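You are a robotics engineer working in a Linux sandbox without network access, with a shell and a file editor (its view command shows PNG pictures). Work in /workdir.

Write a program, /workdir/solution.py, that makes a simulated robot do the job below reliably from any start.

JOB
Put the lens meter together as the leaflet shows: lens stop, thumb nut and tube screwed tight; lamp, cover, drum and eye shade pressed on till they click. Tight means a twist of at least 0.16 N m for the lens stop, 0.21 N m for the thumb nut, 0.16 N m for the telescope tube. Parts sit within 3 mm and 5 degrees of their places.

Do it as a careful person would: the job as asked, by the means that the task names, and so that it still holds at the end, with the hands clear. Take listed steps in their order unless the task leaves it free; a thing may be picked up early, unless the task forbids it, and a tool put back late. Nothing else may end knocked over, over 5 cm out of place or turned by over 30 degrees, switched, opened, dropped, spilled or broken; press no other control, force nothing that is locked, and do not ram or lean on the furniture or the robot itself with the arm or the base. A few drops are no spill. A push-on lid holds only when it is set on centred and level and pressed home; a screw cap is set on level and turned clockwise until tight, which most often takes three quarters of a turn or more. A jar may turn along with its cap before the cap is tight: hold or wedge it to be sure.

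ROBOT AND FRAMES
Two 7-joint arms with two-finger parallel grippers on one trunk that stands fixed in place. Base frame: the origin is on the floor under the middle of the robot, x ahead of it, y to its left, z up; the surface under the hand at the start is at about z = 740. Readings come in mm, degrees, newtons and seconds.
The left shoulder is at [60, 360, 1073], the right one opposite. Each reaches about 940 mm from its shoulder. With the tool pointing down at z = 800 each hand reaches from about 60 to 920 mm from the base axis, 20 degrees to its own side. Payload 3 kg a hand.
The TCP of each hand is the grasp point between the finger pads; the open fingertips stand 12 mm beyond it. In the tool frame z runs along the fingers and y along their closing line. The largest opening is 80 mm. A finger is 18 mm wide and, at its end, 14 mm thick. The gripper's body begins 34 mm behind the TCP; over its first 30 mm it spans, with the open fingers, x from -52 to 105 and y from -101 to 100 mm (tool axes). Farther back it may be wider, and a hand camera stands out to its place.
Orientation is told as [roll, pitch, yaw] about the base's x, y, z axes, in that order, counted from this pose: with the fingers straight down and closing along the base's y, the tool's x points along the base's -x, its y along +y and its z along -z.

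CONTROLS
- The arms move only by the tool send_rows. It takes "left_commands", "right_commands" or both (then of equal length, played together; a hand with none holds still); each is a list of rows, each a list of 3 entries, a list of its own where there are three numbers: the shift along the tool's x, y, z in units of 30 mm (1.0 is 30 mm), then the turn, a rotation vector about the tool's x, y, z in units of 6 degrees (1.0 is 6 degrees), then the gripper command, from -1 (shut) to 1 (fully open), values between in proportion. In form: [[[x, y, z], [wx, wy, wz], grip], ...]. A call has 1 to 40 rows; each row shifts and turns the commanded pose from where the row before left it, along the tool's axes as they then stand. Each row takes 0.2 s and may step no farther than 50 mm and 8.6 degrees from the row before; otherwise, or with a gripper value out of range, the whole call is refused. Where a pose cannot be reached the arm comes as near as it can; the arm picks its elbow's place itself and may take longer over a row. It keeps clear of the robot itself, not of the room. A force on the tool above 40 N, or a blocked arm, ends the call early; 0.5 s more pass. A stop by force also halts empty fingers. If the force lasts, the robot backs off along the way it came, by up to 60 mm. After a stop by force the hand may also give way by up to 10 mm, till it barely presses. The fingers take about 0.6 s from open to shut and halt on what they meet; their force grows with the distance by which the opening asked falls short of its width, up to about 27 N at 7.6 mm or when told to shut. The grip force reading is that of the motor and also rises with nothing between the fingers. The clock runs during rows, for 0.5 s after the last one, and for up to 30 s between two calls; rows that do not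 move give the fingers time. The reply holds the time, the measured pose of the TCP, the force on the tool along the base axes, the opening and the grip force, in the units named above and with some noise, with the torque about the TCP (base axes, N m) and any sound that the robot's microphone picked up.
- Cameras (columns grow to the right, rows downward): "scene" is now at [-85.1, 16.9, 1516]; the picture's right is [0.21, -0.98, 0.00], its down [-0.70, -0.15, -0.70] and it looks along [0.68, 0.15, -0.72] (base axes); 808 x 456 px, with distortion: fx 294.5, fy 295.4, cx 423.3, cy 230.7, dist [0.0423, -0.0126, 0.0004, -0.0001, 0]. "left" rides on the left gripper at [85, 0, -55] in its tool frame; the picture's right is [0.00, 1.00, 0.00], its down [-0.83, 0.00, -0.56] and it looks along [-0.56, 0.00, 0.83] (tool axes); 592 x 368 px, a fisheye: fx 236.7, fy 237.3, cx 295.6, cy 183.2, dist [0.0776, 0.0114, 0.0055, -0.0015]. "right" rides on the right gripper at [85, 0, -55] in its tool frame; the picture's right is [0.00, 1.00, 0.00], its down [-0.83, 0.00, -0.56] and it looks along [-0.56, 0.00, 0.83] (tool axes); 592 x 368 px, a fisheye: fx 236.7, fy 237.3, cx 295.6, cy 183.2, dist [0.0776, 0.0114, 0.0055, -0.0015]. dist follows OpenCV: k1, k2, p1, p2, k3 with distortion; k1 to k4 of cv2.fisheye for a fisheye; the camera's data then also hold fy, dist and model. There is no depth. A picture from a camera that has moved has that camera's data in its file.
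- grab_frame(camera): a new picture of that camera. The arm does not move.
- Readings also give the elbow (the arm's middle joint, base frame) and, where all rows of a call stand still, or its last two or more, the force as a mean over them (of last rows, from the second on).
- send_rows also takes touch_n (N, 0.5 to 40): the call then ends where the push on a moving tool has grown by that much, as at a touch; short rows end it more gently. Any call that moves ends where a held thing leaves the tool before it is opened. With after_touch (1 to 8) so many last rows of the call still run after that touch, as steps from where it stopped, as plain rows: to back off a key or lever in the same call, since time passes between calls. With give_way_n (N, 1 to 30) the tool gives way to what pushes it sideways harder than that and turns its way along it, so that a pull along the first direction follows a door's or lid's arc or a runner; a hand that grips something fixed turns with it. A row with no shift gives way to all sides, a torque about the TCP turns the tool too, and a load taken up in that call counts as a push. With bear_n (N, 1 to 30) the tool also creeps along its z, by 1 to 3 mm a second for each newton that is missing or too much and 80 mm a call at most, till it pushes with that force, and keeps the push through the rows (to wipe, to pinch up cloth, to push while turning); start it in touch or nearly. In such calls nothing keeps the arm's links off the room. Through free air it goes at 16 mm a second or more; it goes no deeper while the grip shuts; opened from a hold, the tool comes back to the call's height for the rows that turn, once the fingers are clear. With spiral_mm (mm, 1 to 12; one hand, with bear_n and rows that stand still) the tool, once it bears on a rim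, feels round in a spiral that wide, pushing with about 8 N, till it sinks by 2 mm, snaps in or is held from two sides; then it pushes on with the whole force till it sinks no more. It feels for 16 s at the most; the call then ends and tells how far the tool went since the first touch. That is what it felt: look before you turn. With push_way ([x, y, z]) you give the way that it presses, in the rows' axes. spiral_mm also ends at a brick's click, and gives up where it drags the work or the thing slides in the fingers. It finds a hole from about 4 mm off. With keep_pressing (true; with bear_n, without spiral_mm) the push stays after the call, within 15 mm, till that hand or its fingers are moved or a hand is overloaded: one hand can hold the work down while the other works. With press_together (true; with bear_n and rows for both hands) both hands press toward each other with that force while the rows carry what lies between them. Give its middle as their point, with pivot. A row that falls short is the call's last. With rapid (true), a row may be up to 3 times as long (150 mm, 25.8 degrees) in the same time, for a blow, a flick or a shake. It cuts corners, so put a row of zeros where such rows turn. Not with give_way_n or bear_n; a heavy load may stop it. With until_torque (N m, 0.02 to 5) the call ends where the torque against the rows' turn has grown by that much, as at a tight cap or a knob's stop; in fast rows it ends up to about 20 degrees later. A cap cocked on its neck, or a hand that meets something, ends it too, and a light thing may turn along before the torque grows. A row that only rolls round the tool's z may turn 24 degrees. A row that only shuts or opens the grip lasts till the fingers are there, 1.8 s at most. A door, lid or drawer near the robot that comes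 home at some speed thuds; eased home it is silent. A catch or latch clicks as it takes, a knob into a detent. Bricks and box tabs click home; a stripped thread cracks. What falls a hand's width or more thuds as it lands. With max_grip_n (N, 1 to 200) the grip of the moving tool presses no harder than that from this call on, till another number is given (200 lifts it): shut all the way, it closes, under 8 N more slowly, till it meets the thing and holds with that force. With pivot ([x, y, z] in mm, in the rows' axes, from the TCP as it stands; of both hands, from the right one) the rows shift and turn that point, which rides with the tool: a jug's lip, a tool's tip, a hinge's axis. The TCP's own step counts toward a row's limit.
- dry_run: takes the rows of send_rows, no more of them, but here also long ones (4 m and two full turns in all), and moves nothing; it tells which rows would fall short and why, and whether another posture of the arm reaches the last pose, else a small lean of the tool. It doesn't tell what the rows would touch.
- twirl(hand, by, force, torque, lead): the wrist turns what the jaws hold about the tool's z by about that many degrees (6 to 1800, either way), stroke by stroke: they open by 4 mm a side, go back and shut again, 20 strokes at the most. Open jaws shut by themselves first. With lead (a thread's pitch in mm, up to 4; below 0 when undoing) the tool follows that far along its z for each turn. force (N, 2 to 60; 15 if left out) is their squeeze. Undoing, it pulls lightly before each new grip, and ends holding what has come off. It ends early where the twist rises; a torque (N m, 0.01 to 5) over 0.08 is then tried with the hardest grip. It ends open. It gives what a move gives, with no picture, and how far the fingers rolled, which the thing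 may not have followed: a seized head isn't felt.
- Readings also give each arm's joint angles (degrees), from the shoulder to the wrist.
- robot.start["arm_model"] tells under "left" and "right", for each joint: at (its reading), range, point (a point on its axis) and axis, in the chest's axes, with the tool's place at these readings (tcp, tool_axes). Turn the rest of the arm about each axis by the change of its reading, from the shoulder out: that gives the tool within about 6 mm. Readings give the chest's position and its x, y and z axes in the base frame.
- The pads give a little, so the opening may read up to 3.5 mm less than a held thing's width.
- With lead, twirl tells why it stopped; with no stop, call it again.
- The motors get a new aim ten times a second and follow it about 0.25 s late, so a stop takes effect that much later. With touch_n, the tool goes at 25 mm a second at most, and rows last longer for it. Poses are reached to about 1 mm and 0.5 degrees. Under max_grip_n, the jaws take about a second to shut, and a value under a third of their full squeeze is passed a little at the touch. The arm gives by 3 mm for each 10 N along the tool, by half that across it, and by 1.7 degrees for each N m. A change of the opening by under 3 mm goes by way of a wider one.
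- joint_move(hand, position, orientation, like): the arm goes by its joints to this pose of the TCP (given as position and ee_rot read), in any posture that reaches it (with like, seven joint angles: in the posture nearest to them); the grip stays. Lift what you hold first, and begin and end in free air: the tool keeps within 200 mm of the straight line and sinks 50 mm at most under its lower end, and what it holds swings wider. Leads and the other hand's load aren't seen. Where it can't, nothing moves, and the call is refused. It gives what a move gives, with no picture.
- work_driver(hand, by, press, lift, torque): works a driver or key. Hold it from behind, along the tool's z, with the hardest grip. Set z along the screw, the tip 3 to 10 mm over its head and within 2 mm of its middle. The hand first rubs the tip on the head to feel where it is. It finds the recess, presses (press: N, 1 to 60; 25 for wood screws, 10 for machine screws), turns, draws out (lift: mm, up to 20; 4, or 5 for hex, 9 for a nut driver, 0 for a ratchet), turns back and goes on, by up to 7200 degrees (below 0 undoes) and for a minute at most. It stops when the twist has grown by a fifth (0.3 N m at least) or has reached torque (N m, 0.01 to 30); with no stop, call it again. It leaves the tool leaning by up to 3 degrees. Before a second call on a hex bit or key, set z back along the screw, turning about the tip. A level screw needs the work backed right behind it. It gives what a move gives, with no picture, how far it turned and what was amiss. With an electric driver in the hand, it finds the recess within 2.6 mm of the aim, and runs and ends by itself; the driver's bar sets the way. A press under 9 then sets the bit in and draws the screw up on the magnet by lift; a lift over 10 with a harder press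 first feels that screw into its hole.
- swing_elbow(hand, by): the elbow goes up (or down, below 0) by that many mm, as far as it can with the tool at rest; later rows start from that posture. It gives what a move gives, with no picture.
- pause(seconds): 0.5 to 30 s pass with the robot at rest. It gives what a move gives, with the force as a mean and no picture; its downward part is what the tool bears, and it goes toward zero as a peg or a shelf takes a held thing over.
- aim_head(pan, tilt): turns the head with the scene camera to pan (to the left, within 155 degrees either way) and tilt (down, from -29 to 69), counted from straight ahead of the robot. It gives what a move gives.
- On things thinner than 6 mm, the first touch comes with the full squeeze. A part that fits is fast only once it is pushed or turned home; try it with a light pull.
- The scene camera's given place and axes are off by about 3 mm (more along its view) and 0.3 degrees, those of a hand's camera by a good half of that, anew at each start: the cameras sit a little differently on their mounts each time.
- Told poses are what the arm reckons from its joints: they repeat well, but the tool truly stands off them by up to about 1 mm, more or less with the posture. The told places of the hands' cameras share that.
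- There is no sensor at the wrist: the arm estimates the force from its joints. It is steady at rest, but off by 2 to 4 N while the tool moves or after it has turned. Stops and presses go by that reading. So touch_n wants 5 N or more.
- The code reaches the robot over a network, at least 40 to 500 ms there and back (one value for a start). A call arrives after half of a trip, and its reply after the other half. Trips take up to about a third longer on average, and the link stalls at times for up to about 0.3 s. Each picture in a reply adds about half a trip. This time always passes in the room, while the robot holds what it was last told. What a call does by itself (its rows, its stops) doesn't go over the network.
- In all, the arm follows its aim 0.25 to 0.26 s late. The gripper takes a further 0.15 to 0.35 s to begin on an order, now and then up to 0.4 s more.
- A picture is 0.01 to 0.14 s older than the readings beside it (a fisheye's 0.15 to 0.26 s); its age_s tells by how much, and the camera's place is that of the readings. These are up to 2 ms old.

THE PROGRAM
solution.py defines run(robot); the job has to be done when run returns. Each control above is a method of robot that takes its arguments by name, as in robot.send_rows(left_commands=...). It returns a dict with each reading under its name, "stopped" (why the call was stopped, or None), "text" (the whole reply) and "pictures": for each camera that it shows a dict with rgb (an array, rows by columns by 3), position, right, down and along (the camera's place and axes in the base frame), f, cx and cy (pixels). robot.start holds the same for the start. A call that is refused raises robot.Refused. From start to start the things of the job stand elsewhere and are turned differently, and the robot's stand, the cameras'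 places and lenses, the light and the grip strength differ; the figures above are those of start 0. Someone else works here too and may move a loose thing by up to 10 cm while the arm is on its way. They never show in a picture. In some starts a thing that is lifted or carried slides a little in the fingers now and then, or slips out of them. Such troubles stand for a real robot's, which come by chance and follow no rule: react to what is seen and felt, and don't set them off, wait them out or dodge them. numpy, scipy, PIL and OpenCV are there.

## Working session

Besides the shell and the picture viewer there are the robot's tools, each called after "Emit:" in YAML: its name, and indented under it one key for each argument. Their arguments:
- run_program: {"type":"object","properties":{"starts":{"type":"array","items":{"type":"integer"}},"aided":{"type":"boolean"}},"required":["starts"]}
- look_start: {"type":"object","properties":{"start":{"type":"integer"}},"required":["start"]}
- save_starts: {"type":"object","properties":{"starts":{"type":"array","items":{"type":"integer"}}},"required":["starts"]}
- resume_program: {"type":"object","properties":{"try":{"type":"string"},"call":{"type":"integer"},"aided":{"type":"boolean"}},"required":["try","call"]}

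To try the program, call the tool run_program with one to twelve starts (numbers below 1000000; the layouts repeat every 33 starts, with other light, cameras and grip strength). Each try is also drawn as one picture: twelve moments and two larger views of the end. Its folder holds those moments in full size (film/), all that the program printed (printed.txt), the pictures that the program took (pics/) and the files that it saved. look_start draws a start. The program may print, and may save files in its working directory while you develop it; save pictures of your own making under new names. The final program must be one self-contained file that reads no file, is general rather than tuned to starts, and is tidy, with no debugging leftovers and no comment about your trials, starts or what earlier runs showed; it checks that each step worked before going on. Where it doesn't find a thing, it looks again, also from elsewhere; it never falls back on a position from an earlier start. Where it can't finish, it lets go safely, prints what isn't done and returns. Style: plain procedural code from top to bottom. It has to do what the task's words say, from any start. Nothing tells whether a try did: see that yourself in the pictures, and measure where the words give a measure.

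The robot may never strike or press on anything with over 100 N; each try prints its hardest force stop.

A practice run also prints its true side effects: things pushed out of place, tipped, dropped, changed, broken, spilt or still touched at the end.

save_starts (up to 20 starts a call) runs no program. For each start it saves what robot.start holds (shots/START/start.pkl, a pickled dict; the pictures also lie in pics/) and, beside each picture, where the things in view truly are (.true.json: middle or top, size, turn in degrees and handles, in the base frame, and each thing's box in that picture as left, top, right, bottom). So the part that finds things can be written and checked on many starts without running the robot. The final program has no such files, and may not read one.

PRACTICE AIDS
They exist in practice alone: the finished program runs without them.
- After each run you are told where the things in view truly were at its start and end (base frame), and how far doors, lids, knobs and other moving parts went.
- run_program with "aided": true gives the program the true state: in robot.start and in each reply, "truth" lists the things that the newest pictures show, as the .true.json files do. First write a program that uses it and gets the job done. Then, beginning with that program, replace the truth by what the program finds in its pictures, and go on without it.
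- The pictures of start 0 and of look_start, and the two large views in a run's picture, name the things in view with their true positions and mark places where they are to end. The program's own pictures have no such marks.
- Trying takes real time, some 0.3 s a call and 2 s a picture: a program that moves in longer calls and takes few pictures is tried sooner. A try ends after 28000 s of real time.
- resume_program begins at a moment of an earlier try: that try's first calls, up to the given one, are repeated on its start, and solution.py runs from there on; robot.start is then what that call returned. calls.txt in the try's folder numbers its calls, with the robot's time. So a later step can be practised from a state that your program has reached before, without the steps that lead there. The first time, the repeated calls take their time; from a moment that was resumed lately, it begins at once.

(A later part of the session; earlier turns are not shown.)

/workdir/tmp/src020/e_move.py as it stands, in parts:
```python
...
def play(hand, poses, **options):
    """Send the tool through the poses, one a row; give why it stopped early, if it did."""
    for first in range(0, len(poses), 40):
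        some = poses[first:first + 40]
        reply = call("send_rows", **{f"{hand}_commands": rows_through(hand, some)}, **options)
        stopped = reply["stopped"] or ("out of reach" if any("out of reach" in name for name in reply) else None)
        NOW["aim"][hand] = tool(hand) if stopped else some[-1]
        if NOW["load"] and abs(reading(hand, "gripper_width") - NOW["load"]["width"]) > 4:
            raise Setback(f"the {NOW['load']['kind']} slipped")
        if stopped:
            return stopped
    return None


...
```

Emit:
run_program:
  starts: [11,12,21,25,31,20,23,24,26,27,32,4]
  aided: true

```text
start 11: the program ran to its end; ended at 1618 s after 939 calls; force stops 1, the hardest at 40 N; side effects: none; picture: runs/020_start11/film.png
truly, at the start (base frame, mm): meter base middle [511.0, 233.0, 823.0], turned -89.0 degrees; battery middle [533.0, 347.0, 764.0], turned -175.0 degrees; battery middle [504.0, 431.0, 764.0], turned 54.0 degrees; axis wheel middle [353.0, 213.0, 746.0], turned 180.0 degrees; marker pad middle [601.0, 497.0, 747.0], turned -115.0 degrees; lens table middle [709.0, 458.0, 749.0], turned 120.0 degrees; marker arm middle [495.0, 94.0, 750.0], turned -94.0 degrees; marker pin middle [317.0, 328.0, 753.0], turned -34.0 degrees; marker pin middle [542.0, 411.0, 753.0], turned -8.0 degrees; telescope bridge middle [487.0, 21.0, 753.0], turned 81.0 degrees; eyepiece middle [366.0, -5.0, 756.0], turned 37.0 degrees; battery cover middle [444.0, 501.0, 751.0], turned 95.0 degrees; target lamp middle [385.0, 140.0, 752.0], turned 105.0 degrees; lens stop middle [454.0, 393.0, 762.0], turned -154.0 degrees; power drum middle [608.0, 110.0, 750.0], turned 169.0 degrees; thumb nut middle [408.0, -143.0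, 747.0], turned -15.0 degrees
truly, at the end (base frame, mm): meter base middle [510.0, 233.0, 823.0], turned -89.0 degrees; axis wheel middle [504.0, 232.0, 786.0], turned 131.0 degrees; marker pad middle [470.0, 173.0, 787.0], turned -88.0 degrees; lens table middle [540.0, 233.0, 837.0], turned 91.0 degrees; marker arm middle [484.0, 174.0, 821.0], turned -89.0 degrees; marker pin middle [489.0, 174.0, 824.0], turned 81.0 degrees; marker pin middle [451.0, 173.0, 823.0], turned 36.0 degrees; marker pin middle [470.0, 174.0, 824.0], turned -28.0 degrees; telescope bridge middle [544.0, 234.0, 878.0], turned -89.0 degrees; eyepiece middle [697.0, 494.0, 755.0], turned 144.0 degrees; battery cover middle [440.0, 274.0, 792.0], turned 92.0 degrees; lens stop middle [503.0, 232.0, 815.0], turned -43.0 degrees; power drum middle [498.0, 286.0, 790.0], turned 71.0 degrees; thumb nut middle [581.0, 234.0, 898.0], turned -19.0 degrees; telescope tube middle [504.0, 233.0, 889.0], turned 155.0 degrees; eye shade middle [713.0, 502.0, 757.0], turned -47.0 degrees
Setback: the left hand did not get where it was sent.
job part over []
All done.

start 12: the program ran to its end; ended at 1508 s after 893 calls; force stops 4, the hardest at 42 N; side effects: lm ocular on the floor; lm shade on the floor; picture: runs/020_start12/film.png
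truly, at the start (base frame, mm): meter base middle [684.0, 32.0, 823.0], turned -96.0 degrees; battery middle [543.0, 159.0, 764.0], turned -159.0 degrees; battery middle [678.0, 352.0, 764.0], turned 30.0 degrees; axis wheel middle [611.0, 271.0, 746.0], turned -79.0 degrees; marker pad middle [690.0, 272.0, 747.0], turned -114.0 degrees; lens table middle [828.0, 356.0, 749.0], turned 180.0 degrees; marker arm middle [520.0, 20.0, 750.0], turned 17.0 degrees; marker pin middle [788.0, 214.0, 753.0], turned 154.0 degrees; marker pin middle [469.0, 262.0, 753.0], turned -61.0 degrees; marker pin middle [469.0, 50.0, 753.0], turned -109.0 degrees; telescope bridge middle [553.0, -133.0, 753.0], turned 89.0 degrees; eyepiece middle [658.0, -282.0, 756.0], turned -105.0 degrees; battery cover middle [746.0, 168.0, 751.0], turned -78.0 degrees; target lamp middle [865.0, 228.0, 752.0], turned 40.0 degrees; lens stop middle [628.0, 387.0, 762.0], turned 176.0 degrees; power drum middle [622.0, 154.0, 750.0], turned -17.0 degrees
truly, at the end (base frame, mm): meter base middle [687.0, 33.0, 823.0], turned -97.0 degrees; axis wheel middle [681.0, 33.0, 786.0], turned 36.0 degrees; marker pad middle [638.0, -19.0, 787.0], turned -96.0 degrees; lens table middle [717.0, 29.0, 837.0], turned 82.0 degrees; marker arm middle [652.0, -21.0, 821.0], turned -97.0 degrees; marker pin middle [657.0, -22.0, 824.0], turned -108.0 degrees; marker pin middle [619.0, -18.0, 823.0], turned 27.0 degrees; marker pin middle [638.0, -19.0, 824.0], turned 4.0 degrees; telescope bridge middle [720.0, 29.0, 878.0], turned -97.0 degrees; eyepiece middle [415.0, -166.0, 15.0], turned -164.0 degrees; battery cover middle [624.0, 84.0, 792.0], turned -97.0 degrees; lens stop middle [680.0, 34.0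, 815.0], turned 150.0 degrees; power drum middle [683.0, 88.0, 790.0], turned -24.0 degrees; thumb nut middle [757.0, 24.0, 898.0], turned 116.0 degrees; telescope tube middle [680.0, 34.0, 889.0], turned 14.0 degrees; eye shade middle [422.0, -182.0, 18.0], turned 100.0 degrees
job part over []
Setback: no shade is in sight.
All done.

start 21: the program ran to its end; ended at 1811 s after 891 calls; force stops 1, the hardest at 40 N; side effects: none; picture: runs/020_start21/film.png
truly, at the start (base frame, mm): meter base middle [640.0, -147.0, 823.0], turned -90.0 degrees; battery middle [861.0, -71.0, 764.0], turned 64.0 degrees; battery middle [430.0, 139.0, 764.0], turned -117.0 degrees; axis wheel middle [578.0, 28.0, 746.0], turned -158.0 degrees; marker pad middle [713.0, -20.0, 747.0], turned 32.0 degrees; lens table middle [834.0, 80.0, 749.0], turned 69.0 degrees; marker arm middle [637.0, -423.0, 750.0], turned 173.0 degrees; marker pin middle [510.0, -60.0, 753.0], turned 65.0 degrees; marker pin middle [527.0, 176.0, 753.0], turned 90.0 degrees; marker pin middle [671.0, -338.0, 753.0], turned 51.0 degrees; telescope bridge middle [501.0, -370.0, 753.0], turned -89.0 degrees; eyepiece middle [546.0, -272.0, 756.0], turned 150.0 degrees; battery cover middle [459.0, -122.0, 751.0], turned -17.0 degrees; target lamp middle [555.0, 98.0, 752.0], turned 53.0 degrees; lens stop middle [636.0, 155.0, 762.0], turned -95.0 degrees; power drum middle [800.0, -62.0, 750.0], turned 108.0 degrees
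truly, at the end (base frame, mm): meter base middle [638.0, -146.0, 823.0], turned -89.0 degrees; axis wheel middle [632.0, -147.0, 786.0], turned -105.0 degrees; marker pad middle [602.0, -204.0, 790.0], turned 91.0 degrees; lens table middle [669.0, -145.0, 837.0], turned -89.0 degrees; marker arm middle [612.0, -204.0, 821.0], turned -89.0 degrees; marker pin middle [579.0, -205.0, 823.0], turned -77.0 degrees; marker pin middle [617.0, -204.0, 824.0], turned 36.0 degrees; marker pin middle [598.0, -204.0, 824.0], turned 147.0 degrees; telescope bridge middle [671.0, -145.0, 878.0], turned -89.0 degrees; eyepiece middle [631.0, -147.0, 913.0], turned 118.0 degrees; battery cover middle [568.0, -105.0, 792.0], turned 91.0 degrees; lens stop middle [631.0, -146.0, 815.0], turned -124.0 degrees; power drum middle [626.0, -92.0, 790.0], turned -70.0 degrees; thumb nut middle [709.0, -144.0, 898.0], turned -65.0 degrees; telescope tube middle [631.0, -146.0, 889.0], turned -13.0 degrees; eye shade middle [678.0, -122.0, 892.0], turned -88.0 degrees
Setback: the bridge slipped.
Setback: the nut slipped.
job part over []
All done.

start 25: the program ran to its end; ended at 2871 s after 1396 calls; force stops 2, the hardest at 40 N; side effects: none; picture: runs/020_start25/film.png
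truly, at the start (base frame, mm): meter base middle [714.0, -10.0, 823.0], turned -90.0 degrees; battery middle [764.0, 112.0, 764.0], turned -39.0 degrees; battery middle [536.0, -75.0, 764.0], turned 1.0 degrees; axis wheel middle [653.0, 222.0, 746.0], turned -116.0 degrees; marker pad middle [847.0, 132.0, 747.0], turned 33.0 degrees; lens table middle [836.0, 257.0, 749.0], turned -125.0 degrees; marker arm middle [651.0, -149.0, 750.0], turned 67.0 degrees; marker pin middle [560.0, 18.0, 753.0], turned 178.0 degrees; marker pin middle [545.0, -46.0, 753.0], turned -80.0 degrees; marker pin middle [831.0, -87.0, 753.0], turned -157.0 degrees; telescope bridge middle [613.0, -240.0, 753.0], turned -102.0 degrees; eyepiece middle [639.0, -418.0, 756.0], turned 173.0 degrees; battery cover middle [697.0, 150.0, 751.0], turned 174.0 degrees; target lamp middle [705.0, 328.0, 752.0], turned -47.0 degrees; lens stop middle [760.0, 243.0, 762.0], turned -36.0 degrees; power drum middle [762.0, 162.0, 750.0], turned -90.0 degrees
truly, at the end (base frame, mm): meter base middle [714.0, -7.0, 823.0], turned -89.0 degrees; axis wheel middle [708.0, -7.0, 786.0], turned -134.0 degrees; marker pad middle [673.0, -65.0, 787.0], turned 91.0 degrees; lens table middle [745.0, -7.0, 837.0], turned 91.0 degrees; marker arm middle [687.0, -65.0, 821.0], turned -89.0 degrees; marker pin middle [673.0, -66.0, 824.0], turned 36.0 degrees; marker pin middle [692.0, -65.0, 824.0], turned -75.0 degrees; marker pin middle [654.0, -66.0, 823.0], turned 36.0 degrees; telescope bridge middle [747.0, -7.0, 878.0], turned -90.0 degrees; eyepiece middle [707.0, -7.0, 913.0], turned -145.0 degrees; battery cover middle [645.0, 35.0, 792.0], turned 91.0 degrees; lens stop middle [707.0, -7.0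, 815.0], turned -57.0 degrees; power drum middle [703.0, 47.0, 790.0], turned -90.0 degrees; thumb nut middle [785.0, -6.0, 898.0], turned 51.0 degrees; telescope tube middle [707.0, -7.0, 889.0], turned 162.0 degrees; eye shade middle [707.0, -7.0, 932.0], turned 108.0 degrees
job part over ['the nut is not felt to be tight']
Setback: no shade is in sight.
Setback: no hand can take the shade to its place.
Setback: no hand can take the shade to its place.
Setback: no hand can take the shade to its place.
Setback: the fingers did not shut on the shade as meant.
Setback: no hand can take the shade to its place.
Setback: the shade is not where it was.
Stopped: the shade could not be fitted.
Not done: the nut is not felt to be tight; the shade is not fitted.

start 31: the program ran to its end; ended at 1671 s after 807 calls; force stops 2, the hardest at 40 N; side effects: none; picture: runs/020_start31/film.png
truly, at the start (base frame, mm): meter base middle [608.0, -67.0, 823.0], turned -92.0 degrees; battery middle [799.0, 24.0, 764.0], turned 5.0 degrees; battery middle [551.0, 107.0, 764.0], turned -31.0 degrees; axis wheel middle [496.0, 292.0, 746.0], turned -95.0 degrees; marker pad middle [798.0, 86.0, 747.0], turned -83.0 degrees; lens table middle [682.0, 188.0, 749.0], turned 14.0 degrees; marker arm middle [579.0, -391.0, 750.0], turned -85.0 degrees; marker pin middle [656.0, 233.0, 753.0], turned -18.0 degrees; marker pin middle [556.0, -219.0, 753.0], turned 142.0 degrees; marker pin middle [486.0, -237.0, 753.0], turned 25.0 degrees; telescope bridge middle [528.0, -300.0, 753.0], turned -90.0 degrees; eyepiece middle [447.0, -413.0, 756.0], turned -2.0 degrees; battery cover middle [451.0, -65.0, 751.0], turned -69.0 degrees; target lamp middle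 [480.0, 0.0, 752.0], turned -67.0 degrees; lens stop middle [620.0, 58.0, 762.0], turned -152.0 degrees; power drum middle [577.0, 204.0, 750.0], turned -49.0 degrees
truly, at the end (base frame, mm): meter base middle [607.0, -69.0, 823.0], turned -95.0 degrees; axis wheel middle [600.0, -68.0, 786.0], turned 169.0 degrees; marker pad middle [559.0, -124.0, 787.0], turned 85.0 degrees; lens table middle [636.0, -72.0, 837.0], turned -95.0 degrees; marker arm middle [573.0, -124.0, 821.0], turned -95.0 degrees; marker pin middle [540.0, -121.0, 823.0], turned -175.0 degrees; marker pin middle [560.0, -123.0, 824.0], turned -49.0 degrees; marker pin middle [578.0, -125.0, 824.0], turned -56.0 degrees; telescope bridge middle [641.0, -72.0, 878.0], turned -96.0 degrees; eyepiece middle [600.0, -68.0, 913.0], turned 51.0 degrees; battery cover middle [542.0, -20.0, 792.0], turned -96.0 degrees; lens stop middle [600.0, -69.0, 815.0], turned -107.0 degrees; power drum middle [601.0, -15.0, 790.0], turned -95.0 degrees; thumb nut middle [677.0, -76.0, 898.0], turned -3.0 degrees; telescope tube middle [600.0, -68.0, 889.0], turned -99.0 degrees; eye shade middle [600.0, -68.0, 931.0], turned 141.0 degrees
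Setback: the pad slipped.
job part over []
All done.

start 20: the program ran to its end; ended at 1413 s after 844 calls; force stops 0; side effects: lm ocular on the floor; picture: runs/020_start20/film.png
truly, at the start (base frame, mm): meter base middle [664.0, 40.0, 823.0], turned -90.0 degrees; battery middle [704.0, 259.0, 764.0], turned 108.0 degrees; battery middle [498.0, 36.0, 764.0], turned -72.0 degrees; axis wheel middle [802.0, 263.0, 746.0], turned -134.0 degrees; marker pad middle [712.0, 342.0, 747.0], turned -43.0 degrees; lens table middle [616.0, 210.0, 749.0], turned -90.0 degrees; marker arm middle [742.0, -213.0, 750.0], turned -3.0 degrees; marker pin middle [544.0, 372.0, 753.0], turned 119.0 degrees; marker pin middle [667.0, -114.0, 753.0], turned -176.0 degrees; marker pin middle [539.0, 116.0, 753.0], turned 55.0 degrees; telescope bridge middle [563.0, -132.0, 753.0], turned 67.0 degrees; eyepiece middle [630.0, -271.0, 756.0], turned -160.0 degrees; battery cover middle [688.0, 198.0, 751.0], turned 168.0 degrees; target lamp middle [467.0, 325.0, 752.0], turned -60.0 degrees; lens stop middle [598.0, 391.0, 762.0], turned -120.0 degrees; power drum middle [588.0, 327.0, 750.0], turned 103.0 degrees
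truly, at the end (base frame, mm): meter base middle [664.0, 40.0, 823.0], turned -90.0 degrees; axis wheel middle [658.0, 40.0, 786.0], turned -154.0 degrees; marker pad middle [623.0, -18.0, 787.0], turned -90.0 degrees; lens table middle [694.0, 41.0, 837.0], turned -91.0 degrees; marker arm middle [636.0, -18.0, 821.0], turned -90.0 degrees; marker pin middle [622.0, -17.0, 824.0], turned 168.0 degrees; marker pin middle [641.0, -17.0, 824.0], turned 126.0 degrees; marker pin middle [603.0, -17.0, 823.0], turned 11.0 degrees; telescope bridge middle [697.0, 41.0, 878.0], turned -90.0 degrees; eyepiece middle [250.0, 117.0, 16.0], turned -166.0 degrees; battery cover middle [595.0, 83.0, 792.0], turned -90.0 degrees; lens stop middle [657.0, 40.0, 815.0], turned 148.0 degrees; power drum middle [653.0, 94.0, 790.0], turned 13.0 degrees; thumb nut middle [735.0, 40.0, 898.0], turned -78.0 degrees; telescope tube middle [657.0, 41.0, 889.0], turned -140.0 degrees; eye shade middle [857.0, 205.0, 757.0], turned -71.0 degrees
job part over []
All done.

start 23: the program ran to its end; ended at 1630 s after 908 calls; force stops 0; side effects: none; picture: runs/020_start23/film.png
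truly, at the start (base frame, mm): meter base middle [604.0, 34.0, 823.0], turned -92.0 degrees; battery middle [611.0, 218.0, 764.0], turned -171.0 degrees; battery middle [675.0, 322.0, 764.0], turned -165.0 degrees; axis wheel middle [551.0, 279.0, 746.0], turned 2.0 degrees; marker pad middle [736.0, 191.0, 747.0], turned 93.0 degrees; lens table middle [576.0, 351.0, 749.0], turned -175.0 degrees; marker arm middle [646.0, -230.0, 750.0], turned 90.0 degrees; marker pin middle [635.0, 182.0, 753.0], turned -130.0 degrees; marker pin middle [670.0, 239.0, 753.0], turned -103.0 degrees; marker pin middle [549.0, -90.0, 753.0], turned -178.0 degrees; telescope bridge middle [500.0, -182.0, 753.0], turned -67.0 degrees; eyepiece middle [505.0, -83.0, 756.0], turned 76.0 degrees; battery cover middle [561.0, 162.0, 751.0], turned -87.0 degrees; target lamp middle [439.0, 320.0, 752.0], turned 147.0 degrees; lens stop middle [450.0, 104.0, 762.0], turned -62.0 degrees; power drum middle [822.0, 132.0, 750.0], turned -77.0 degrees
truly, at the end (base frame, mm): meter base middle [604.0, 34.0, 823.0], turned -92.0 degrees; axis wheel middle [598.0, 34.0, 786.0], turned -11.0 degrees; marker pad middle [559.0, -22.0, 787.0], turned 87.0 degrees; lens table middle [634.0, 33.0, 837.0], turned 87.0 degrees; marker arm middle [574.0, -22.0, 821.0], turned -92.0 degrees; marker pin middle [559.0, -22.0, 824.0], turned -59.0 degrees; marker pin middle [578.0, -23.0, 824.0], turned -99.0 degrees; marker pin middle [540.0, -21.0, 823.0], turned 127.0 degrees; telescope bridge middle [637.0, 33.0, 878.0], turned -93.0 degrees; eyepiece middle [585.0, 187.0, 755.0], turned -97.0 degrees; battery cover middle [537.0, 80.0, 792.0], turned -93.0 degrees; lens stop middle [597.0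, 35.0, 815.0], turned -50.0 degrees; power drum middle [595.0, 89.0, 790.0], turned -50.0 degrees; thumb nut middle [675.0, 31.0, 898.0], turned 119.0 degrees; telescope tube middle [597.0, 34.0, 889.0], turned 7.0 degrees; eye shade middle [601.0, 181.0, 757.0], turned 74.0 degrees
Setback: the cover is not where it was.
job part over []
All done.

start 24: the program ran to its end; ended at 3383 s after 1405 calls; force stops 2, the hardest at 40 N; side effects: lm ocular is still touched; lm shade is still touched; picture: runs/020_start24/film.png
truly, at the start (base frame, mm): meter base middle [664.0, -60.0, 823.0], turned -90.0 degrees; battery middle [474.0, -46.0, 764.0], turned 99.0 degrees; battery middle [708.0, 231.0, 764.0], turned 44.0 degrees; axis wheel middle [591.0, 133.0, 746.0], turned -13.0 degrees; marker pad middle [851.0, 108.0, 747.0], turned 75.0 degrees; lens table middle [905.0, 185.0, 749.0], turned -4.0 degrees; marker arm middle [504.0, -183.0, 750.0], turned 159.0 degrees; marker pin middle [759.0, 223.0, 753.0], turned 133.0 degrees; marker pin middle [780.0, 19.0, 753.0], turned -63.0 degrees; marker pin middle [572.0, 67.0, 753.0], turned 44.0 degrees; telescope bridge middle [653.0, -226.0, 753.0], turned -61.0 degrees; eyepiece middle [604.0, -323.0, 756.0], turned -88.0 degrees; battery cover middle [674.0, 163.0, 751.0], turned 61.0 degrees; target lamp middle [536.0, -71.0, 752.0], turned 105.0 degrees; lens stop middle [737.0, 67.0, 762.0], turned 167.0 degrees; power drum middle [518.0, -23.0, 750.0], turned -14.0 degrees
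truly, at the end (base frame, mm): meter base middle [660.0, -60.0, 823.0], turned -93.0 degrees; axis wheel middle [653.0, -60.0, 786.0], turned -17.0 degrees; marker pad middle [615.0, -116.0, 787.0], turned 87.0 degrees; lens table middle [690.0, -62.0, 837.0], turned -93.0 degrees; marker arm middle [630.0, -117.0, 821.0], turned -93.0 degrees; marker pin middle [635.0, -117.0, 824.0], turned -127.0 degrees; marker pin middle [596.0, -115.0, 823.0], turned -128.0 degrees; marker pin middle [615.0, -116.0, 824.0], turned 8.0 degrees; telescope bridge middle [693.0, -62.0, 878.0], turned -93.0 degrees; eyepiece middle [449.0, -803.0, 1015.0], turned -74.0 degrees; battery cover middle [593.0, -14.0, 792.0], turned 87.0 degrees; lens stop middle [653.0, -60.0, 815.0], turned -145.0 degrees; power drum middle [651.0, -5.0, 790.0], turned -47.0 degrees; thumb nut middle [731.0, -63.0, 898.0], turned -52.0 degrees; telescope tube middle [653.0, -60.0, 889.0], turned -122.0 degrees; eye shade middle [449.0, -803.0, 1032.0], turned 75.0 degrees
Setback: the nut is not where it was.
job part over []
Setback: no shade is in sight.
Setback: no shade is in sight.
Setback: no shade is in sight.
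Setback: no shade is in sight.
Setback: no hand can take the shade to its place.
Setback: no shade is in sight.
Setback: no shade is in sight.
Stopped: the shade could not be fitted.
Not done: the shade is not fitted.

start 26: the program ran to its end; ended at 3133 s after 1448 calls; force stops 6, the hardest at 40 N; side effects: none; picture: runs/020_start26/film.png
truly, at the start (base frame, mm): meter base middle [646.0, -63.0, 823.0], turned -89.0 degrees; battery middle [717.0, 249.0, 764.0], turned 33.0 degrees; battery middle [761.0, 259.0, 764.0], turned -40.0 degrees; axis wheel middle [618.0, 174.0, 746.0], turned 119.0 degrees; marker pad middle [494.0, 35.0, 747.0], turned -56.0 degrees; lens table middle [466.0, 212.0, 749.0], turned 87.0 degrees; marker arm middle [734.0, -276.0, 750.0], turned 40.0 degrees; marker pin middle [567.0, 58.0, 753.0], turned -50.0 degrees; marker pin middle [795.0, 57.0, 753.0], turned 150.0 degrees; marker pin middle [677.0, 191.0, 753.0], turned 93.0 degrees; telescope bridge middle [609.0, -252.0, 753.0], turned 36.0 degrees; eyepiece middle [489.0, -174.0, 756.0], turned -21.0 degrees; battery cover middle [611.0, 309.0, 751.0], turned 19.0 degrees; target lamp middle [585.0, 93.0, 752.0], turned 74.0 degrees; lens stop middle [853.0, 99.0, 762.0], turned 176.0 degrees; power drum middle [751.0, -191.0, 750.0], turned 6.0 degrees
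truly, at the end (base frame, mm): meter base middle [653.0, -63.0, 823.0], turned -90.0 degrees; axis wheel middle [647.0, -63.0, 786.0], turned -123.0 degrees; marker pad middle [620.0, -121.0, 790.0], turned -90.0 degrees; lens table middle [683.0, -63.0, 837.0], turned -90.0 degrees; marker arm middle [625.0, -121.0, 821.0], turned -90.0 degrees; marker pin middle [599.0, -91.0, 785.0], turned 149.0 degrees; marker pin middle [575.0, -62.0, 785.0], turned -160.0 degrees; marker pin middle [630.0, -121.0, 824.0], turned -33.0 degrees; telescope bridge middle [686.0, -62.0, 878.0], turned -89.0 degrees; eyepiece middle [646.0, -63.0, 913.0], turned -71.0 degrees; battery cover middle [584.0, -20.0, 792.0], turned 90.0 degrees; lens stop middle [646.0, -63.0, 815.0], turned -173.0 degrees; power drum middle [642.0, -9.0, 790.0], turned 137.0 degrees; thumb nut middle [724.0, -62.0, 898.0], turned -19.0 degrees; telescope tube middle [646.0, -63.0, 889.0], turned 14.0 degrees; eye shade middle [654.0, -94.0, 829.0], turned 128.0 degrees
job part over []
Setback: no shade is in sight.
Setback: no shade is in sight.
Setback: the shade is not where it was.
Setback: no shade is in sight.
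Setback: no shade is in sight.
Setback: the shade is not where it was.
Setback: no shade is in sight.
Setback: the shade is not home.
Stopped: the shade could not be fitted.
Not done: the shade is not fitted.

start 27: the program ran to its end; ended at 1465 s after 864 calls; force stops 0; side effects: none; picture: runs/020_start27/film.png
truly, at the start (base frame, mm): meter base middle [614.0, -160.0, 823.0], turned -90.0 degrees; battery middle [613.0, -53.0, 764.0], turned 110.0 degrees; battery middle [571.0, 57.0, 764.0], turned -85.0 degrees; axis wheel middle [633.0, 20.0, 746.0], turned -115.0 degrees; marker pad middle [549.0, 2.0, 747.0], turned -147.0 degrees; lens table middle [562.0, 177.0, 749.0], turned 142.0 degrees; marker arm middle [556.0, -304.0, 750.0], turned -158.0 degrees; marker pin middle [452.0, -100.0, 753.0], turned -116.0 degrees; marker pin middle [730.0, -57.0, 753.0], turned -150.0 degrees; marker pin middle [706.0, 17.0, 753.0], turned -126.0 degrees; telescope bridge middle [479.0, -404.0, 753.0], turned 90.0 degrees; eyepiece middle [664.0, -352.0, 756.0], turned 100.0 degrees; battery cover middle [763.0, 111.0, 751.0], turned 51.0 degrees; target lamp middle [532.0, 100.0, 752.0], turned -18.0 degrees; lens stop middle [445.0, -232.0, 762.0], turned -50.0 degrees; power drum middle [787.0, -52.0, 750.0], turned 118.0 degrees
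truly, at the end (base frame, mm): meter base middle [613.0, -160.0, 823.0], turned -90.0 degrees; axis wheel middle [606.0, -160.0, 786.0], turned -95.0 degrees; marker pad middle [571.0, -218.0, 787.0], turned -90.0 degrees; lens table middle [643.0, -161.0, 837.0], turned -90.0 degrees; marker arm middle [585.0, -218.0, 821.0], turned -90.0 degrees; marker pin middle [571.0, -218.0, 824.0], turned 75.0 degrees; marker pin middle [552.0, -218.0, 823.0], turned -12.0 degrees; marker pin middle [590.0, -218.0, 824.0], turned 52.0 degrees; telescope bridge middle [647.0, -161.0, 878.0], turned -91.0 degrees; eyepiece middle [607.0, -161.0, 913.0], turned 16.0 degrees; battery cover middle [545.0, -117.0, 792.0], turned 90.0 degrees; lens stop middle [606.0, -160.0, 815.0], turned -31.0 degrees; power drum middle [603.0, -106.0, 790.0], turned 138.0 degrees; thumb nut middle [684.0, -161.0, 898.0], turned 29.0 degrees; telescope tube middle [607.0, -160.0, 889.0], turned 67.0 degrees; eye shade middle [584.0, -193.0, 805.0], turned 94.0 degrees
Setback: the eyepiece slipped.
job part over []
Setback: no shade is in sight.
Setback: no hand can take the shade to its place.
Setback: no hand can take the shade to its place.
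Setback: no hand can take the shade to its place.
Setback: no hand can take the shade to its place.
Setback: no hand can take the shade to its place.
Setback: no hand can take the shade to its place.
Stopped: the shade could not be fitted.
Not done: the shade is not fitted.

start 32: the program ran to its end; ended at 1441 s after 833 calls; force stops 1, the hardest at 40 N; side effects: none; picture: runs/020_start32/film.png
truly, at the start (base frame, mm): meter base middle [614.0, 12.0, 823.0], turned -90.0 degrees; battery middle [524.0, 222.0, 764.0], turned 175.0 degrees; battery middle [627.0, 143.0, 764.0], turned -97.0 degrees; axis wheel middle [546.0, 158.0, 746.0], turned 20.0 degrees; marker pad middle [710.0, 183.0, 747.0], turned 169.0 degrees; lens table middle [800.0, 286.0, 749.0], turned -93.0 degrees; marker arm middle [498.0, -308.0, 750.0], turned 61.0 degrees; marker pin middle [722.0, 121.0, 753.0], turned 112.0 degrees; marker pin middle [414.0, -61.0, 753.0], turned -32.0 degrees; marker pin middle [482.0, 13.0, 753.0], turned 26.0 degrees; telescope bridge middle [548.0, -187.0, 753.0], turned -80.0 degrees; eyepiece middle [574.0, -102.0, 756.0], turned -146.0 degrees; battery cover middle [472.0, -90.0, 751.0], turned -158.0 degrees; target lamp middle [475.0, 105.0, 752.0], turned 111.0 degrees; lens stop middle [540.0, 336.0, 762.0], turned 19.0 degrees; power drum middle [549.0, 268.0, 750.0], turned -115.0 degrees
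truly, at the end (base frame, mm): meter base middle [615.0, 12.0, 823.0], turned -90.0 degrees; axis wheel middle [609.0, 13.0, 786.0], turned 129.0 degrees; marker pad middle [572.0, -46.0, 787.0], turned -90.0 degrees; lens table middle [645.0, 12.0, 837.0], turned -91.0 degrees; marker arm middle [586.0, -46.0, 821.0], turned -90.0 degrees; marker pin middle [572.0, -46.0, 824.0], turned 169.0 degrees; marker pin middle [591.0, -46.0, 824.0], turned -74.0 degrees; marker pin middle [553.0, -46.0, 823.0], turned 55.0 degrees; telescope bridge middle [648.0, 13.0, 878.0], turned -91.0 degrees; eyepiece middle [547.0, 209.0, 755.0], turned -103.0 degrees; battery cover middle [546.0, 56.0, 792.0], turned -91.0 degrees; lens stop middle [608.0, 12.0, 815.0], turned -12.0 degrees; power drum middle [604.0, 66.0, 790.0], turned 145.0 degrees; thumb nut middle [686.0, 12.0, 898.0], turned 6.0 degrees; telescope tube middle [608.0, 13.0, 889.0], turned -145.0 degrees; eye shade middle [530.0, 213.0, 758.0], turned -179.0 degrees
Setback: the table slipped.
job part over []
All done.

start 4: the program ran to its end; ended at 1498 s after 760 calls; force stops 1, the hardest at 40 N; side effects: none; picture: runs/020_start4/film.png
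truly, at the start (base frame, mm): meter base middle [664.0, -110.0, 823.0], turned -90.0 degrees; battery middle [739.0, -2.0, 764.0], turned -101.0 degrees; battery middle [566.0, 196.0, 764.0], turned 73.0 degrees; axis wheel middle [520.0, -68.0, 746.0], turned -39.0 degrees; marker pad middle [765.0, 100.0, 747.0], turned 111.0 degrees; lens table middle [674.0, 50.0, 749.0], turned 58.0 degrees; marker arm middle [628.0, -442.0, 750.0], turned -10.0 degrees; marker pin middle [746.0, 159.0, 753.0], turned -54.0 degrees; marker pin middle [690.0, 140.0, 753.0], turned -71.0 degrees; marker pin middle [761.0, 54.0, 753.0], turned 176.0 degrees; telescope bridge middle [622.0, -277.0, 753.0], turned -28.0 degrees; eyepiece middle [502.0, -439.0, 756.0], turned 9.0 degrees; battery cover middle [582.0, 48.0, 751.0], turned 75.0 degrees; target lamp middle [573.0, 137.0, 752.0], turned -94.0 degrees; lens stop middle [645.0, 151.0, 762.0], turned 160.0 degrees; power drum middle [841.0, 168.0, 750.0], turned 154.0 degrees
truly, at the end (base frame, mm): meter base middle [664.0, -111.0, 823.0], turned -91.0 degrees; axis wheel middle [658.0, -111.0, 786.0], turned -29.0 degrees; marker pad middle [622.0, -168.0, 787.0], turned -91.0 degrees; lens table middle [694.0, -111.0, 837.0], turned 89.0 degrees; marker arm middle [635.0, -169.0, 821.0], turned -91.0 degrees; marker pin middle [621.0, -169.0, 824.0], turned -169.0 degrees; marker pin middle [640.0, -169.0, 824.0], turned -32.0 degrees; marker pin middle [602.0, -169.0, 823.0], turned 34.0 degrees; telescope bridge middle [698.0, -112.0, 878.0], turned -91.0 degrees; eyepiece middle [687.0, -13.0, 765.0], turned 60.0 degrees; battery cover middle [596.0, -67.0, 792.0], turned 89.0 degrees; lens stop middle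 [657.0, -111.0, 815.0], turned 148.0 degrees; power drum middle [654.0, -57.0, 790.0], turned 105.0 degrees; thumb nut middle [735.0, -112.0, 898.0], turned -100.0 degrees; telescope tube middle [658.0, -111.0, 889.0], turned 137.0 degrees; eye shade middle [687.0, -13.0, 747.0], turned 76.0 degrees
job part over []
All done.
```

```bash
cd /workdir; python - <<'E'
import glob,re,collections
import numpy as np
T=[]
for f in sorted(glob.glob('runs/020_start*/log.txt')):
    o=[];stop=False
    for l in open(f):
        if l.startswith('FLUNG'): o.append('FLUNG')
        if l.startswith('CYCLE'):
            w=l.split(None,5); dz,lean,force,wd=int(w[1]),int(w[2]),int(w[3]),float(w[4]); h=w[5].replace("'","").strip()
            if wd<5 or wd<30.5: o.append('GONE'); break
            o.append(f"{dz}/{lean}/{'H' if force>50 else 's'}/{wd}"+('!'+w[5].strip() if h else ''))
    print(f.split('/')[1],len(o),' '.join(o[-22:]))
E
```

```text
020_start11 13 0/8/H/35.1 -1/0/H/34.2 6/8/H/33.9 6/16/H/34.2 4/16/s/35.4 0/16/s/34.5 0/16/s/35.4 -1/8/H/34.2 6/8/s/35.4 6/8/s/34.5 -1/0/H/35.1 -1/0/H/34.8!'' 'thud' GONE
020_start12 1 GONE
020_start20 3 0/0/s/34.2 6/8/H/33.6 GONE
020_start21 7 2/8/s/34.6 2/8/s/34.8 0/8/s/34.3 2/16/H/34.1 0/16/H/39.6 6/8/s/35.8 GONE
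020_start23 3 2/8/H/34.9 4/0/s/34.7 GONE
020_start24 11 6/16/H/35.0 0/16/H/33.9 4/8/s/35.3 0/16/H/35.3!'' 'pop' 2/16/s/35.6 0/0/s/35.0 0/16/H/35.0 0/8/H/34.7 4/16/H/34.4 -1/16/H/35.0!'' 'pop' FLUNG
020_start25 8 4/16/s/35.5 -1/8/s/35.1 4/8/s/35.5 6/16/s/35.1 0/16/s/35.1 -1/8/H/35.1 -1/8/H/34.4!'' 'pop' FLUNG
020_start26 46 2/16/H/34.8 -1/8/H/34.3 0/16/s/35.0 0/0/s/35.6 -1/0/s/34.3 -1/8/s/35.4 4/0/s/34.5 2/8/H/34.0 -1/8/s/34.4 -1/0/H/34.6 2/0/H/34.9 0/0/H/34.0 2/8/s/35.6!'' 'pop' -1/8/s/34.1 4/8/s/35.0 2/0/H/33.5 0/0/H/34.2 0/8/H/33.7 0/0/s/35.1 4/0/H/34.1 0/16/H/34.6!'' 'pop' FLUNG
020_start27 6 6/8/s/34.8 0/8/H/35.2 0/8/H/33.8 2/0/H/34.8 0/0/H/34.4!'' 'pop' FLUNG
020_start31 50 -1/16/H/35.0 0/16/s/34.1 4/16/H/34.6 -1/8/H/33.5 2/0/H/34.1 0/0/H/33.9 -1/16/H/33.5 2/16/H/34.5 -1/16/H/34.8 0/0/H/33.5 0/0/s/34.2 6/16/H/33.5 0/8/s/35.1 6/16/H/34.1 0/16/s/35.6 0/16/H/39.0 0/0/H/33.8 0/16/H/34.6 -1/0/s/34.1 2/16/s/34.2!'pop' '' 4/8/H/34.7 2/16/s/35.2
020_start32 5 -1/16/H/34.8 -1/8/H/35.1 0/0/H/33.7 2/0/s/30.7 GONE
020_start4 22 -1/0/H/33.6!'pop' 'snap' 6/8/s/35.5 2/16/s/34.6 -1/16/H/33.6 0/0/s/35.2 6/16/s/35.2 -1/16/H/33.6 2/16/s/34.9 4/8/s/35.2 6/0/H/34.6!'' 'pop' 6/16/H/33.6 4/16/s/34.2 0/16/H/34.9 6/0/s/35.5 6/0/H/34.9 0/8/H/33.6 2/16/H/33.9 4/0/s/35.2 -1/16/s/35.2 6/16/H/34.6 2/16/H/33.6 GONE
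```

```bash
cd /workdir && for d in runs/020_start*; do grep -H "passed its limit" $d/full.txt | sed -e 's/runs.020_start//; s/.full.txt: *//; s/stopped in.*//; s/q\[.*\]//' | cut -c1-200; done; echo; for s in 12 20 21 23 32 4; do echo == $s; grep -n "CYCLE" runs/020_start$s/full.txt | awk '$5<31{print; exit}' ; n=$(grep -n "CYCLE" runs/020_start$s/full.txt | awk -F: '{split($2,a," "); if(a[5]<31){print $1; exit}}'); sed -n "$((n-8)),$((n))p" runs/020_start$s/full.txt | grep -v miss | sed -e 's/q\[[^]]*\]//; s/send_r//; s/_commands//' | cut -c1-190; done
```

```text
11#375 683.7 send_r {'left_commands': 40} p[768.3, 314.1, 895.5] r[0.2, 58.3, 121.9] F[2.8, -3.8, -0.1] T[0.81, 0.71, -0.19] w80.1 g0.1  
12#663 1077.8 send_r {'right_commands': 2, 'max_grip_n': 200} p[680.5, 32.0, 949.3] r[-0.4, -16.8, 29.1] F[3.9, -0.8, 0.8] T[-0.12, -0.08, -0.05] w29.6 g23.2  
12#741 1232.3 send_r {'right_commands': 2, 'max_grip_n': 200} p[677.8, 31.3, 938.0] r[-0.5, -6.7, 38.6] F[0.8, -0.5, -0.4] T[0.01, 0.03, -0.02] w39.0 g0.1  
12#768 1274.7 send_r {'right_commands': 2, 'max_grip_n': 200} p[677.6, 31.8, 940.2] r[-0.2, -7.6, 26.0] F[0.9, -2.0, -0.6] T[0.18, 0.11, -0.02] w38.0 g0.1  
12#770 1277.0 send_r {'right_commands': 2, 'max_grip_n': 200} p[678.6, 32.0, 939.6] r[-0.5, -8.0, 32.8] F[2.0, -0.8, -0.7] T[0.02, 0.15, 0.0] w35.6 g2.7  
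21#747 1531.9 send_r {'right_commands': 2, 'max_grip_n': 200} p[633.3, -146.7, 941.4] r[-0.1, -16.3, 32.9] F[-3.3, -0.5, 0.2] T[0.1, -0.19, -0.1] w39.6 g0.1  
24#708 1338.6 send_r {'right_commands': 2, 'max_grip_n': 200} p[657.5, -59.7, 939.9] r[0.0, -15.9, 33.4] F[-0.5, 0.4, -1.6] T[0.15, -0.08, -0.23] w43.1 g0.1  
24#725 1370.0 send_r {'right_commands': 2, 'max_grip_n': 200} p[657.8, -60.3, 940.9] r[0.2, -16.3, 36.1] F[-2.4, 0.3, 0.9] T[0.03, 0.13, 0.1] w35.0 g19.9  
25#895 1379.5 send_r {'right_commands': 2, 'max_grip_n': 8} p[706.2, -9.4, 942.3] r[0.0, -7.9, 27.6] F[0.1, -1.1, -0.1] T[0.19, 0.1, 0.01] w35.5 g9.8  
25#908 1400.2 send_r {'right_commands': 2, 'max_grip_n': 200} p[705.5, -12.3, 939.5] r[-0.4, -7.3, 42.7] F[-4.9, 1.3, 3.2] T[0.13, 0.1, 0.08] w38.1 g1.5  
26#615 1064.1 send_r {'right_commands': 2, 'max_grip_n': 200} p[642.4, -62.4, 943.7] r[0.1, -8.5, 40.0] F[5.1, 0.0, 5.2] T[-0.16, 0.18, -0.06] w31.7 g42.5  
26#623 1074.7 send_r {'right_commands': 2, 'max_grip_n': 200} p[639.5, -64.3, 945.4] r[-0.4, -16.1, 27.7] F[2.3, 1.9, 1.4] T[-0.35, 0.33, -0.1] w42.4 g0.1  
26#662 1137.8 send_r {'right_commands': 2, 'max_grip_n': 8} p[641.0, -65.3, 940.1] r[-0.4, -8.5, 17.8] F[3.0, -2.4, 1.3] T[0.18, -0.14, 0.14] w37.1 g0.0  
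26#771 1370.8 send_r {'right_commands': 2, 'max_grip_n': 8} p[639.0, -66.1, 938.3] r[0.3, -7.7, 22.3] F[-1.1, 1.7, 1.8] T[-0.13, 0.0, -0.06] w35.4 g1.1  
26#786 1393.5 send_r {'right_commands': 2, 'max_grip_n': 200} p[639.9, -65.4, 940.2] r[0.0, -0.2, 16.0] F[-0.3, 0.3, 2.0] T[-0.04, -0.01, 0.03] w34.9 g44.0  
26#826 1458.3 send_r {'right_commands': 2, 'max_grip_n': 200} p[639.8, -68.5, 942.8] r[-0.7, -15.8, 27.7] F[2.1, -2.4, 6.3] T[-0.13, 0.04, -0.12] w42.2 g0.0  
31#771 1586.2 send_r {'right_commands': 2, 'max_grip_n': 200} p[600.9, -66.5, 939.4] r[0.4, -15.8, 19.2] F[0.2, 0.5, 0.2] T[0.01, -0.05, -0.16] w39.0 g0.1  
31#795 1635.1 send_r {'right_commands': 2, 'max_grip_n': 200} p[601.9, -66.1, 944.0] r[0.4, -8.0, 38.5] F[-3.1, -0.6, 0.6] T[0.24, 0.14, 0.03] w34.7 g37.0  
32#683 1180.8 send_r {'right_commands': 2, 'max_grip_n': 200} p[605.9, 13.3, 937.3] r[0.2, 0.1, 14.7] F[0.6, 1.5, -1.7] T[-0.31, -0.03, 0.13] w33.7 g25.9  
4#613 1189.8 send_r {'right_commands': 2, 'max_grip_n': 200} p[657.4, -110.3, 938.2] r[-0.2, -15.6, 11.8] F[-2.1, -3.2, 0.0] T[0.12, 0.12, 0.07] w33.6 g41.1  

== 12
835:CYCLE 6 16 200 29.6 'pop' ''
      #659 1073.1  {'right': 2} p[678.0, 32.1, 938.1] r[-0.1, -8.0, 33.6] F[-1.5, -1.5, -1.7] T[0.16, -0.27, -0.04] w42.6 g0.1   
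      #660 1074.6  {'right': 4} p[678.2, 32.0, 978.6] r[-0.1, -8.0, 33.6] F[-1.3, -0.6, -2.6] T[0.04, -0.26, -0.02] w42.6 g0.0   
  seated 0.81 0.81 0.92 [ 0.7  0.7 -3. ]
RESULT0 []
      #662 1076.5  {'right': 5} p[678.0, 32.7, 946.3] r[-0.1, -16.1, 29.0] F[-0.6, 0.0, -0.4] T[0.0, -0.1, -0.06] w47.6 g0.0   
      #663 1077.8  {'right': 2, 'max_grip_n': 200} p[680.5, 32.0, 949.3] r[-0.4, -16.8, 29.1] F[3.9, -0.8, 0.8] T[-0.12, -0.08, -0.05] w29.6 g23.2  stopped in row 2 (right hand): the force o
      #664 1079.7  {'right': 2, 'max_grip_n': 200} p[680.5, 31.8, 949.0] r[-0.5, -16.7, 29.1] F[-0.4, -1.0, -0.6] T[0.17, -0.1, 0.02] w37.3 g0.0   
CYCLE 6 16 200 29.6 'pop' ''
== 20
871:CYCLE -1 0 8 0.0 'thud' ''
      #691 1125.2  {'right': 2, 'max_grip_n': 200} p[657.9, 40.4, 945.4] r[0.2, -7.8, 21.5] F[0.2, -0.6, -2.1] T[-0.02, -0.17, -0.14] w33.6 g27.0   
      #692 1126.6  {'right': 2, 'max_grip_n': 200} p[657.6, 40.4, 945.2] r[0.2, -7.8, 21.5] F[-0.4, -0.8, -2.5] T[-0.02, -0.24, -0.12] w41.8 g0.0   
CYCLE 6 8 200 33.6 '' ''
      #693 1128.3  {'right': 6} p[657.9, 40.3, 936.7] r[-0.2, -0.1, 44.1] F[-1.3, -0.6, -0.4] T[0.09, -0.18, -0.15] w47.6 g0.0   {'heard': 'pop'}
      #694 1132.1  {'right': 2, 'max_grip_n': 8} p[657.8, 40.7, 936.9] r[0.1, 0.1, 44.0] F[-1.8, -2.0, -1.3] T[0.2, -0.28, -0.14] w0.0 g21.2   {'heard': 'thud'}
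      #695 1133.3  {'right': 2, 'max_grip_n': 200} p[657.8, 40.7, 936.9] r[0.1, 0.1, 44.0] F[-1.6, -1.8, -1.1] T[0.18, -0.26, -0.14] w8.1 g0.0   
CYCLE -1 0 8 0.0 'thud' ''
== 21
950:CYCLE 0 16 8 22.8 '' ''
      #750 1538.2  {'right': 2, 'max_grip_n': 8} p[632.6, -148.4, 945.0] r[0.2, -7.9, 4.8] F[0.7, 0.5, -1.1] T[0.07, 0.11, -0.2] w35.8 g8.4   
      #751 1540.0  {'right': 2, 'max_grip_n': 200} p[632.6, -148.4, 945.0] r[0.2, -7.9, 4.8] F[0.7, 0.6, -1.0] T[0.05, 0.12, -0.21] w43.7 g0.1   
CYCLE 6 8 8 35.8 '' ''
      #752 1541.7  {'right': 5} p[631.9, -149.1, 940.1] r[0.0, -16.0, 18.5] F[-0.5, -1.7, 1.1] T[0.14, -0.02, -0.11] w47.8 g0.2   {'heard': 'pop'}
      #753 1544.9  {'right': 2, 'max_grip_n': 8} p[631.5, -148.2, 940.2] r[0.0, -16.0, 18.5] F[-0.1, -1.7, 1.0] T[0.21, 0.04, -0.19] w22.8 g10.2   
      #754 1546.4  {'right': 2, 'max_grip_n': 200} p[631.5, -148.2, 940.2] r[0.0, -16.0, 18.5] F[-0.4, -1.8, 0.9] T[0.24, -0.01, -0.12] w30.7 g0.1   
CYCLE 0 16 8 22.8 '' ''
== 23
939:CYCLE -1 8 8 0.0 '' ''
      #755 1334.5  {'right': 2, 'max_grip_n': 8} p[595.8, 34.2, 942.0] r[-0.2, -0.2, 29.8] F[-2.3, 0.7, 0.0] T[0.02, -0.4, -0.23] w34.7 g8.5   
      #756 1336.3  {'right': 2, 'max_grip_n': 200} p[595.9, 34.2, 942.0] r[0.1, 0.2, 29.8] F[-1.6, 1.8, 0.2] T[-0.04, -0.35, -0.23] w42.8 g0.0   
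CYCLE 4 0 8 34.7 '' ''
      #757 1337.5  {'right': 3} p[595.5, 34.8, 937.4] r[0.1, -8.0, 32.0] F[-0.4, 0.2, 0.2] T[-0.01, -0.05, -0.09] w47.9 g0.1   
      #758 1341.1  {'right': 2, 'max_grip_n': 8} p[595.5, 34.8, 937.4] r[0.1, -8.0, 32.0] F[-0.3, 0.6, 0.4] T[-0.06, -0.04, -0.06] w0.0 g0.0   
      #759 1342.4  {'right': 2, 'max_grip_n': 200} p[595.5, 34.8, 937.4] r[0.1, -8.0, 32.0] F[-0.4, 0.8, 0.6] T[-0.1, -0.02, -0.06] w7.9 g0.1   
CYCLE -1 8 8 0.0 '' ''
== 32
866:CYCLE 2 0 8 30.7 '' ''
      #683 1180.8  {'right': 2, 'max_grip_n': 200} p[605.9, 13.3, 937.3] r[0.2, 0.1, 14.7] F[0.6, 1.5, -1.7] T[-0.31, -0.03, 0.13] w33.7 g25.9  stopped in row 1 (right hand): the force on th
      #684 1182.2  {'right': 2, 'max_grip_n': 200} p[606.0, 13.3, 937.2] r[0.1, 0.1, 14.7] F[0.5, 0.5, -0.6] T[-0.15, 0.03, -0.04] w41.8 g0.3   
CYCLE 0 0 200 33.7 '' ''
      #685 1183.8  {'right': 5} p[605.6, 11.6, 940.4] r[0.1, 0.1, 29.8] F[0.1, 0.6, -0.8] T[-0.08, 0.07, -0.16] w47.7 g0.0   
      #686 1186.3  {'right': 2, 'max_grip_n': 8} p[605.7, 11.5, 940.0] r[0.1, 0.1, 29.8] F[-0.6, 0.0, -0.7] T[0.01, 0.02, -0.04] w30.7 g6.9   
      #687 1187.7  {'right': 2, 'max_grip_n': 200} p[605.7, 11.4, 940.0] r[0.1, 0.1, 29.8] F[-0.4, -0.4, -0.8] T[0.04, 0.11, -0.12] w38.5 g0.0   
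CYCLE 2 0 8 30.7 '' ''
== 4
872:CYCLE 2 16 8 0.0 '' ''
      #664 1288.1  {'right': 2, 'max_grip_n': 200} p[657.7, -111.1, 941.1] r[0.0, -16.0, 11.7] F[-0.3, -1.6, 1.5] T[-0.03, 0.06, 0.08] w33.6 g41.3   
      #665 1289.7  {'right': 2, 'max_grip_n': 200} p[657.7, -111.0, 941.2] r[0.0, -16.0, 11.7] F[0.1, -1.4, 1.5] T[0.0, 0.02, 0.16] w41.6 g0.1   
CYCLE 2 16 200 33.6 '' ''
      #666 1291.6  {'right': 5} p[657.3, -111.2, 941.5] r[-0.2, -16.1, 29.6] F[-0.8, -1.5, -1.0] T[-0.13, -0.04, 0.26] w47.7 g0.1   {'heard': 'thud'}
      #667 1295.8  {'right': 2, 'max_grip_n': 8} p[657.2, -111.2, 941.3] r[-0.2, -16.1, 29.6] F[-0.4, -1.2, -1.0] T[-0.12, -0.01, 0.26] w0.0 g16.7   
      #668 1297.5  {'right': 2, 'max_grip_n': 200} p[657.2, -111.2, 941.3] r[-0.2, -16.1, 29.6] F[-0.5, -1.2, -1.0] T[-0.08, 0.01, 0.27] w8.0 g0.0   
CYCLE 2 16 8 0.0 '' ''
```

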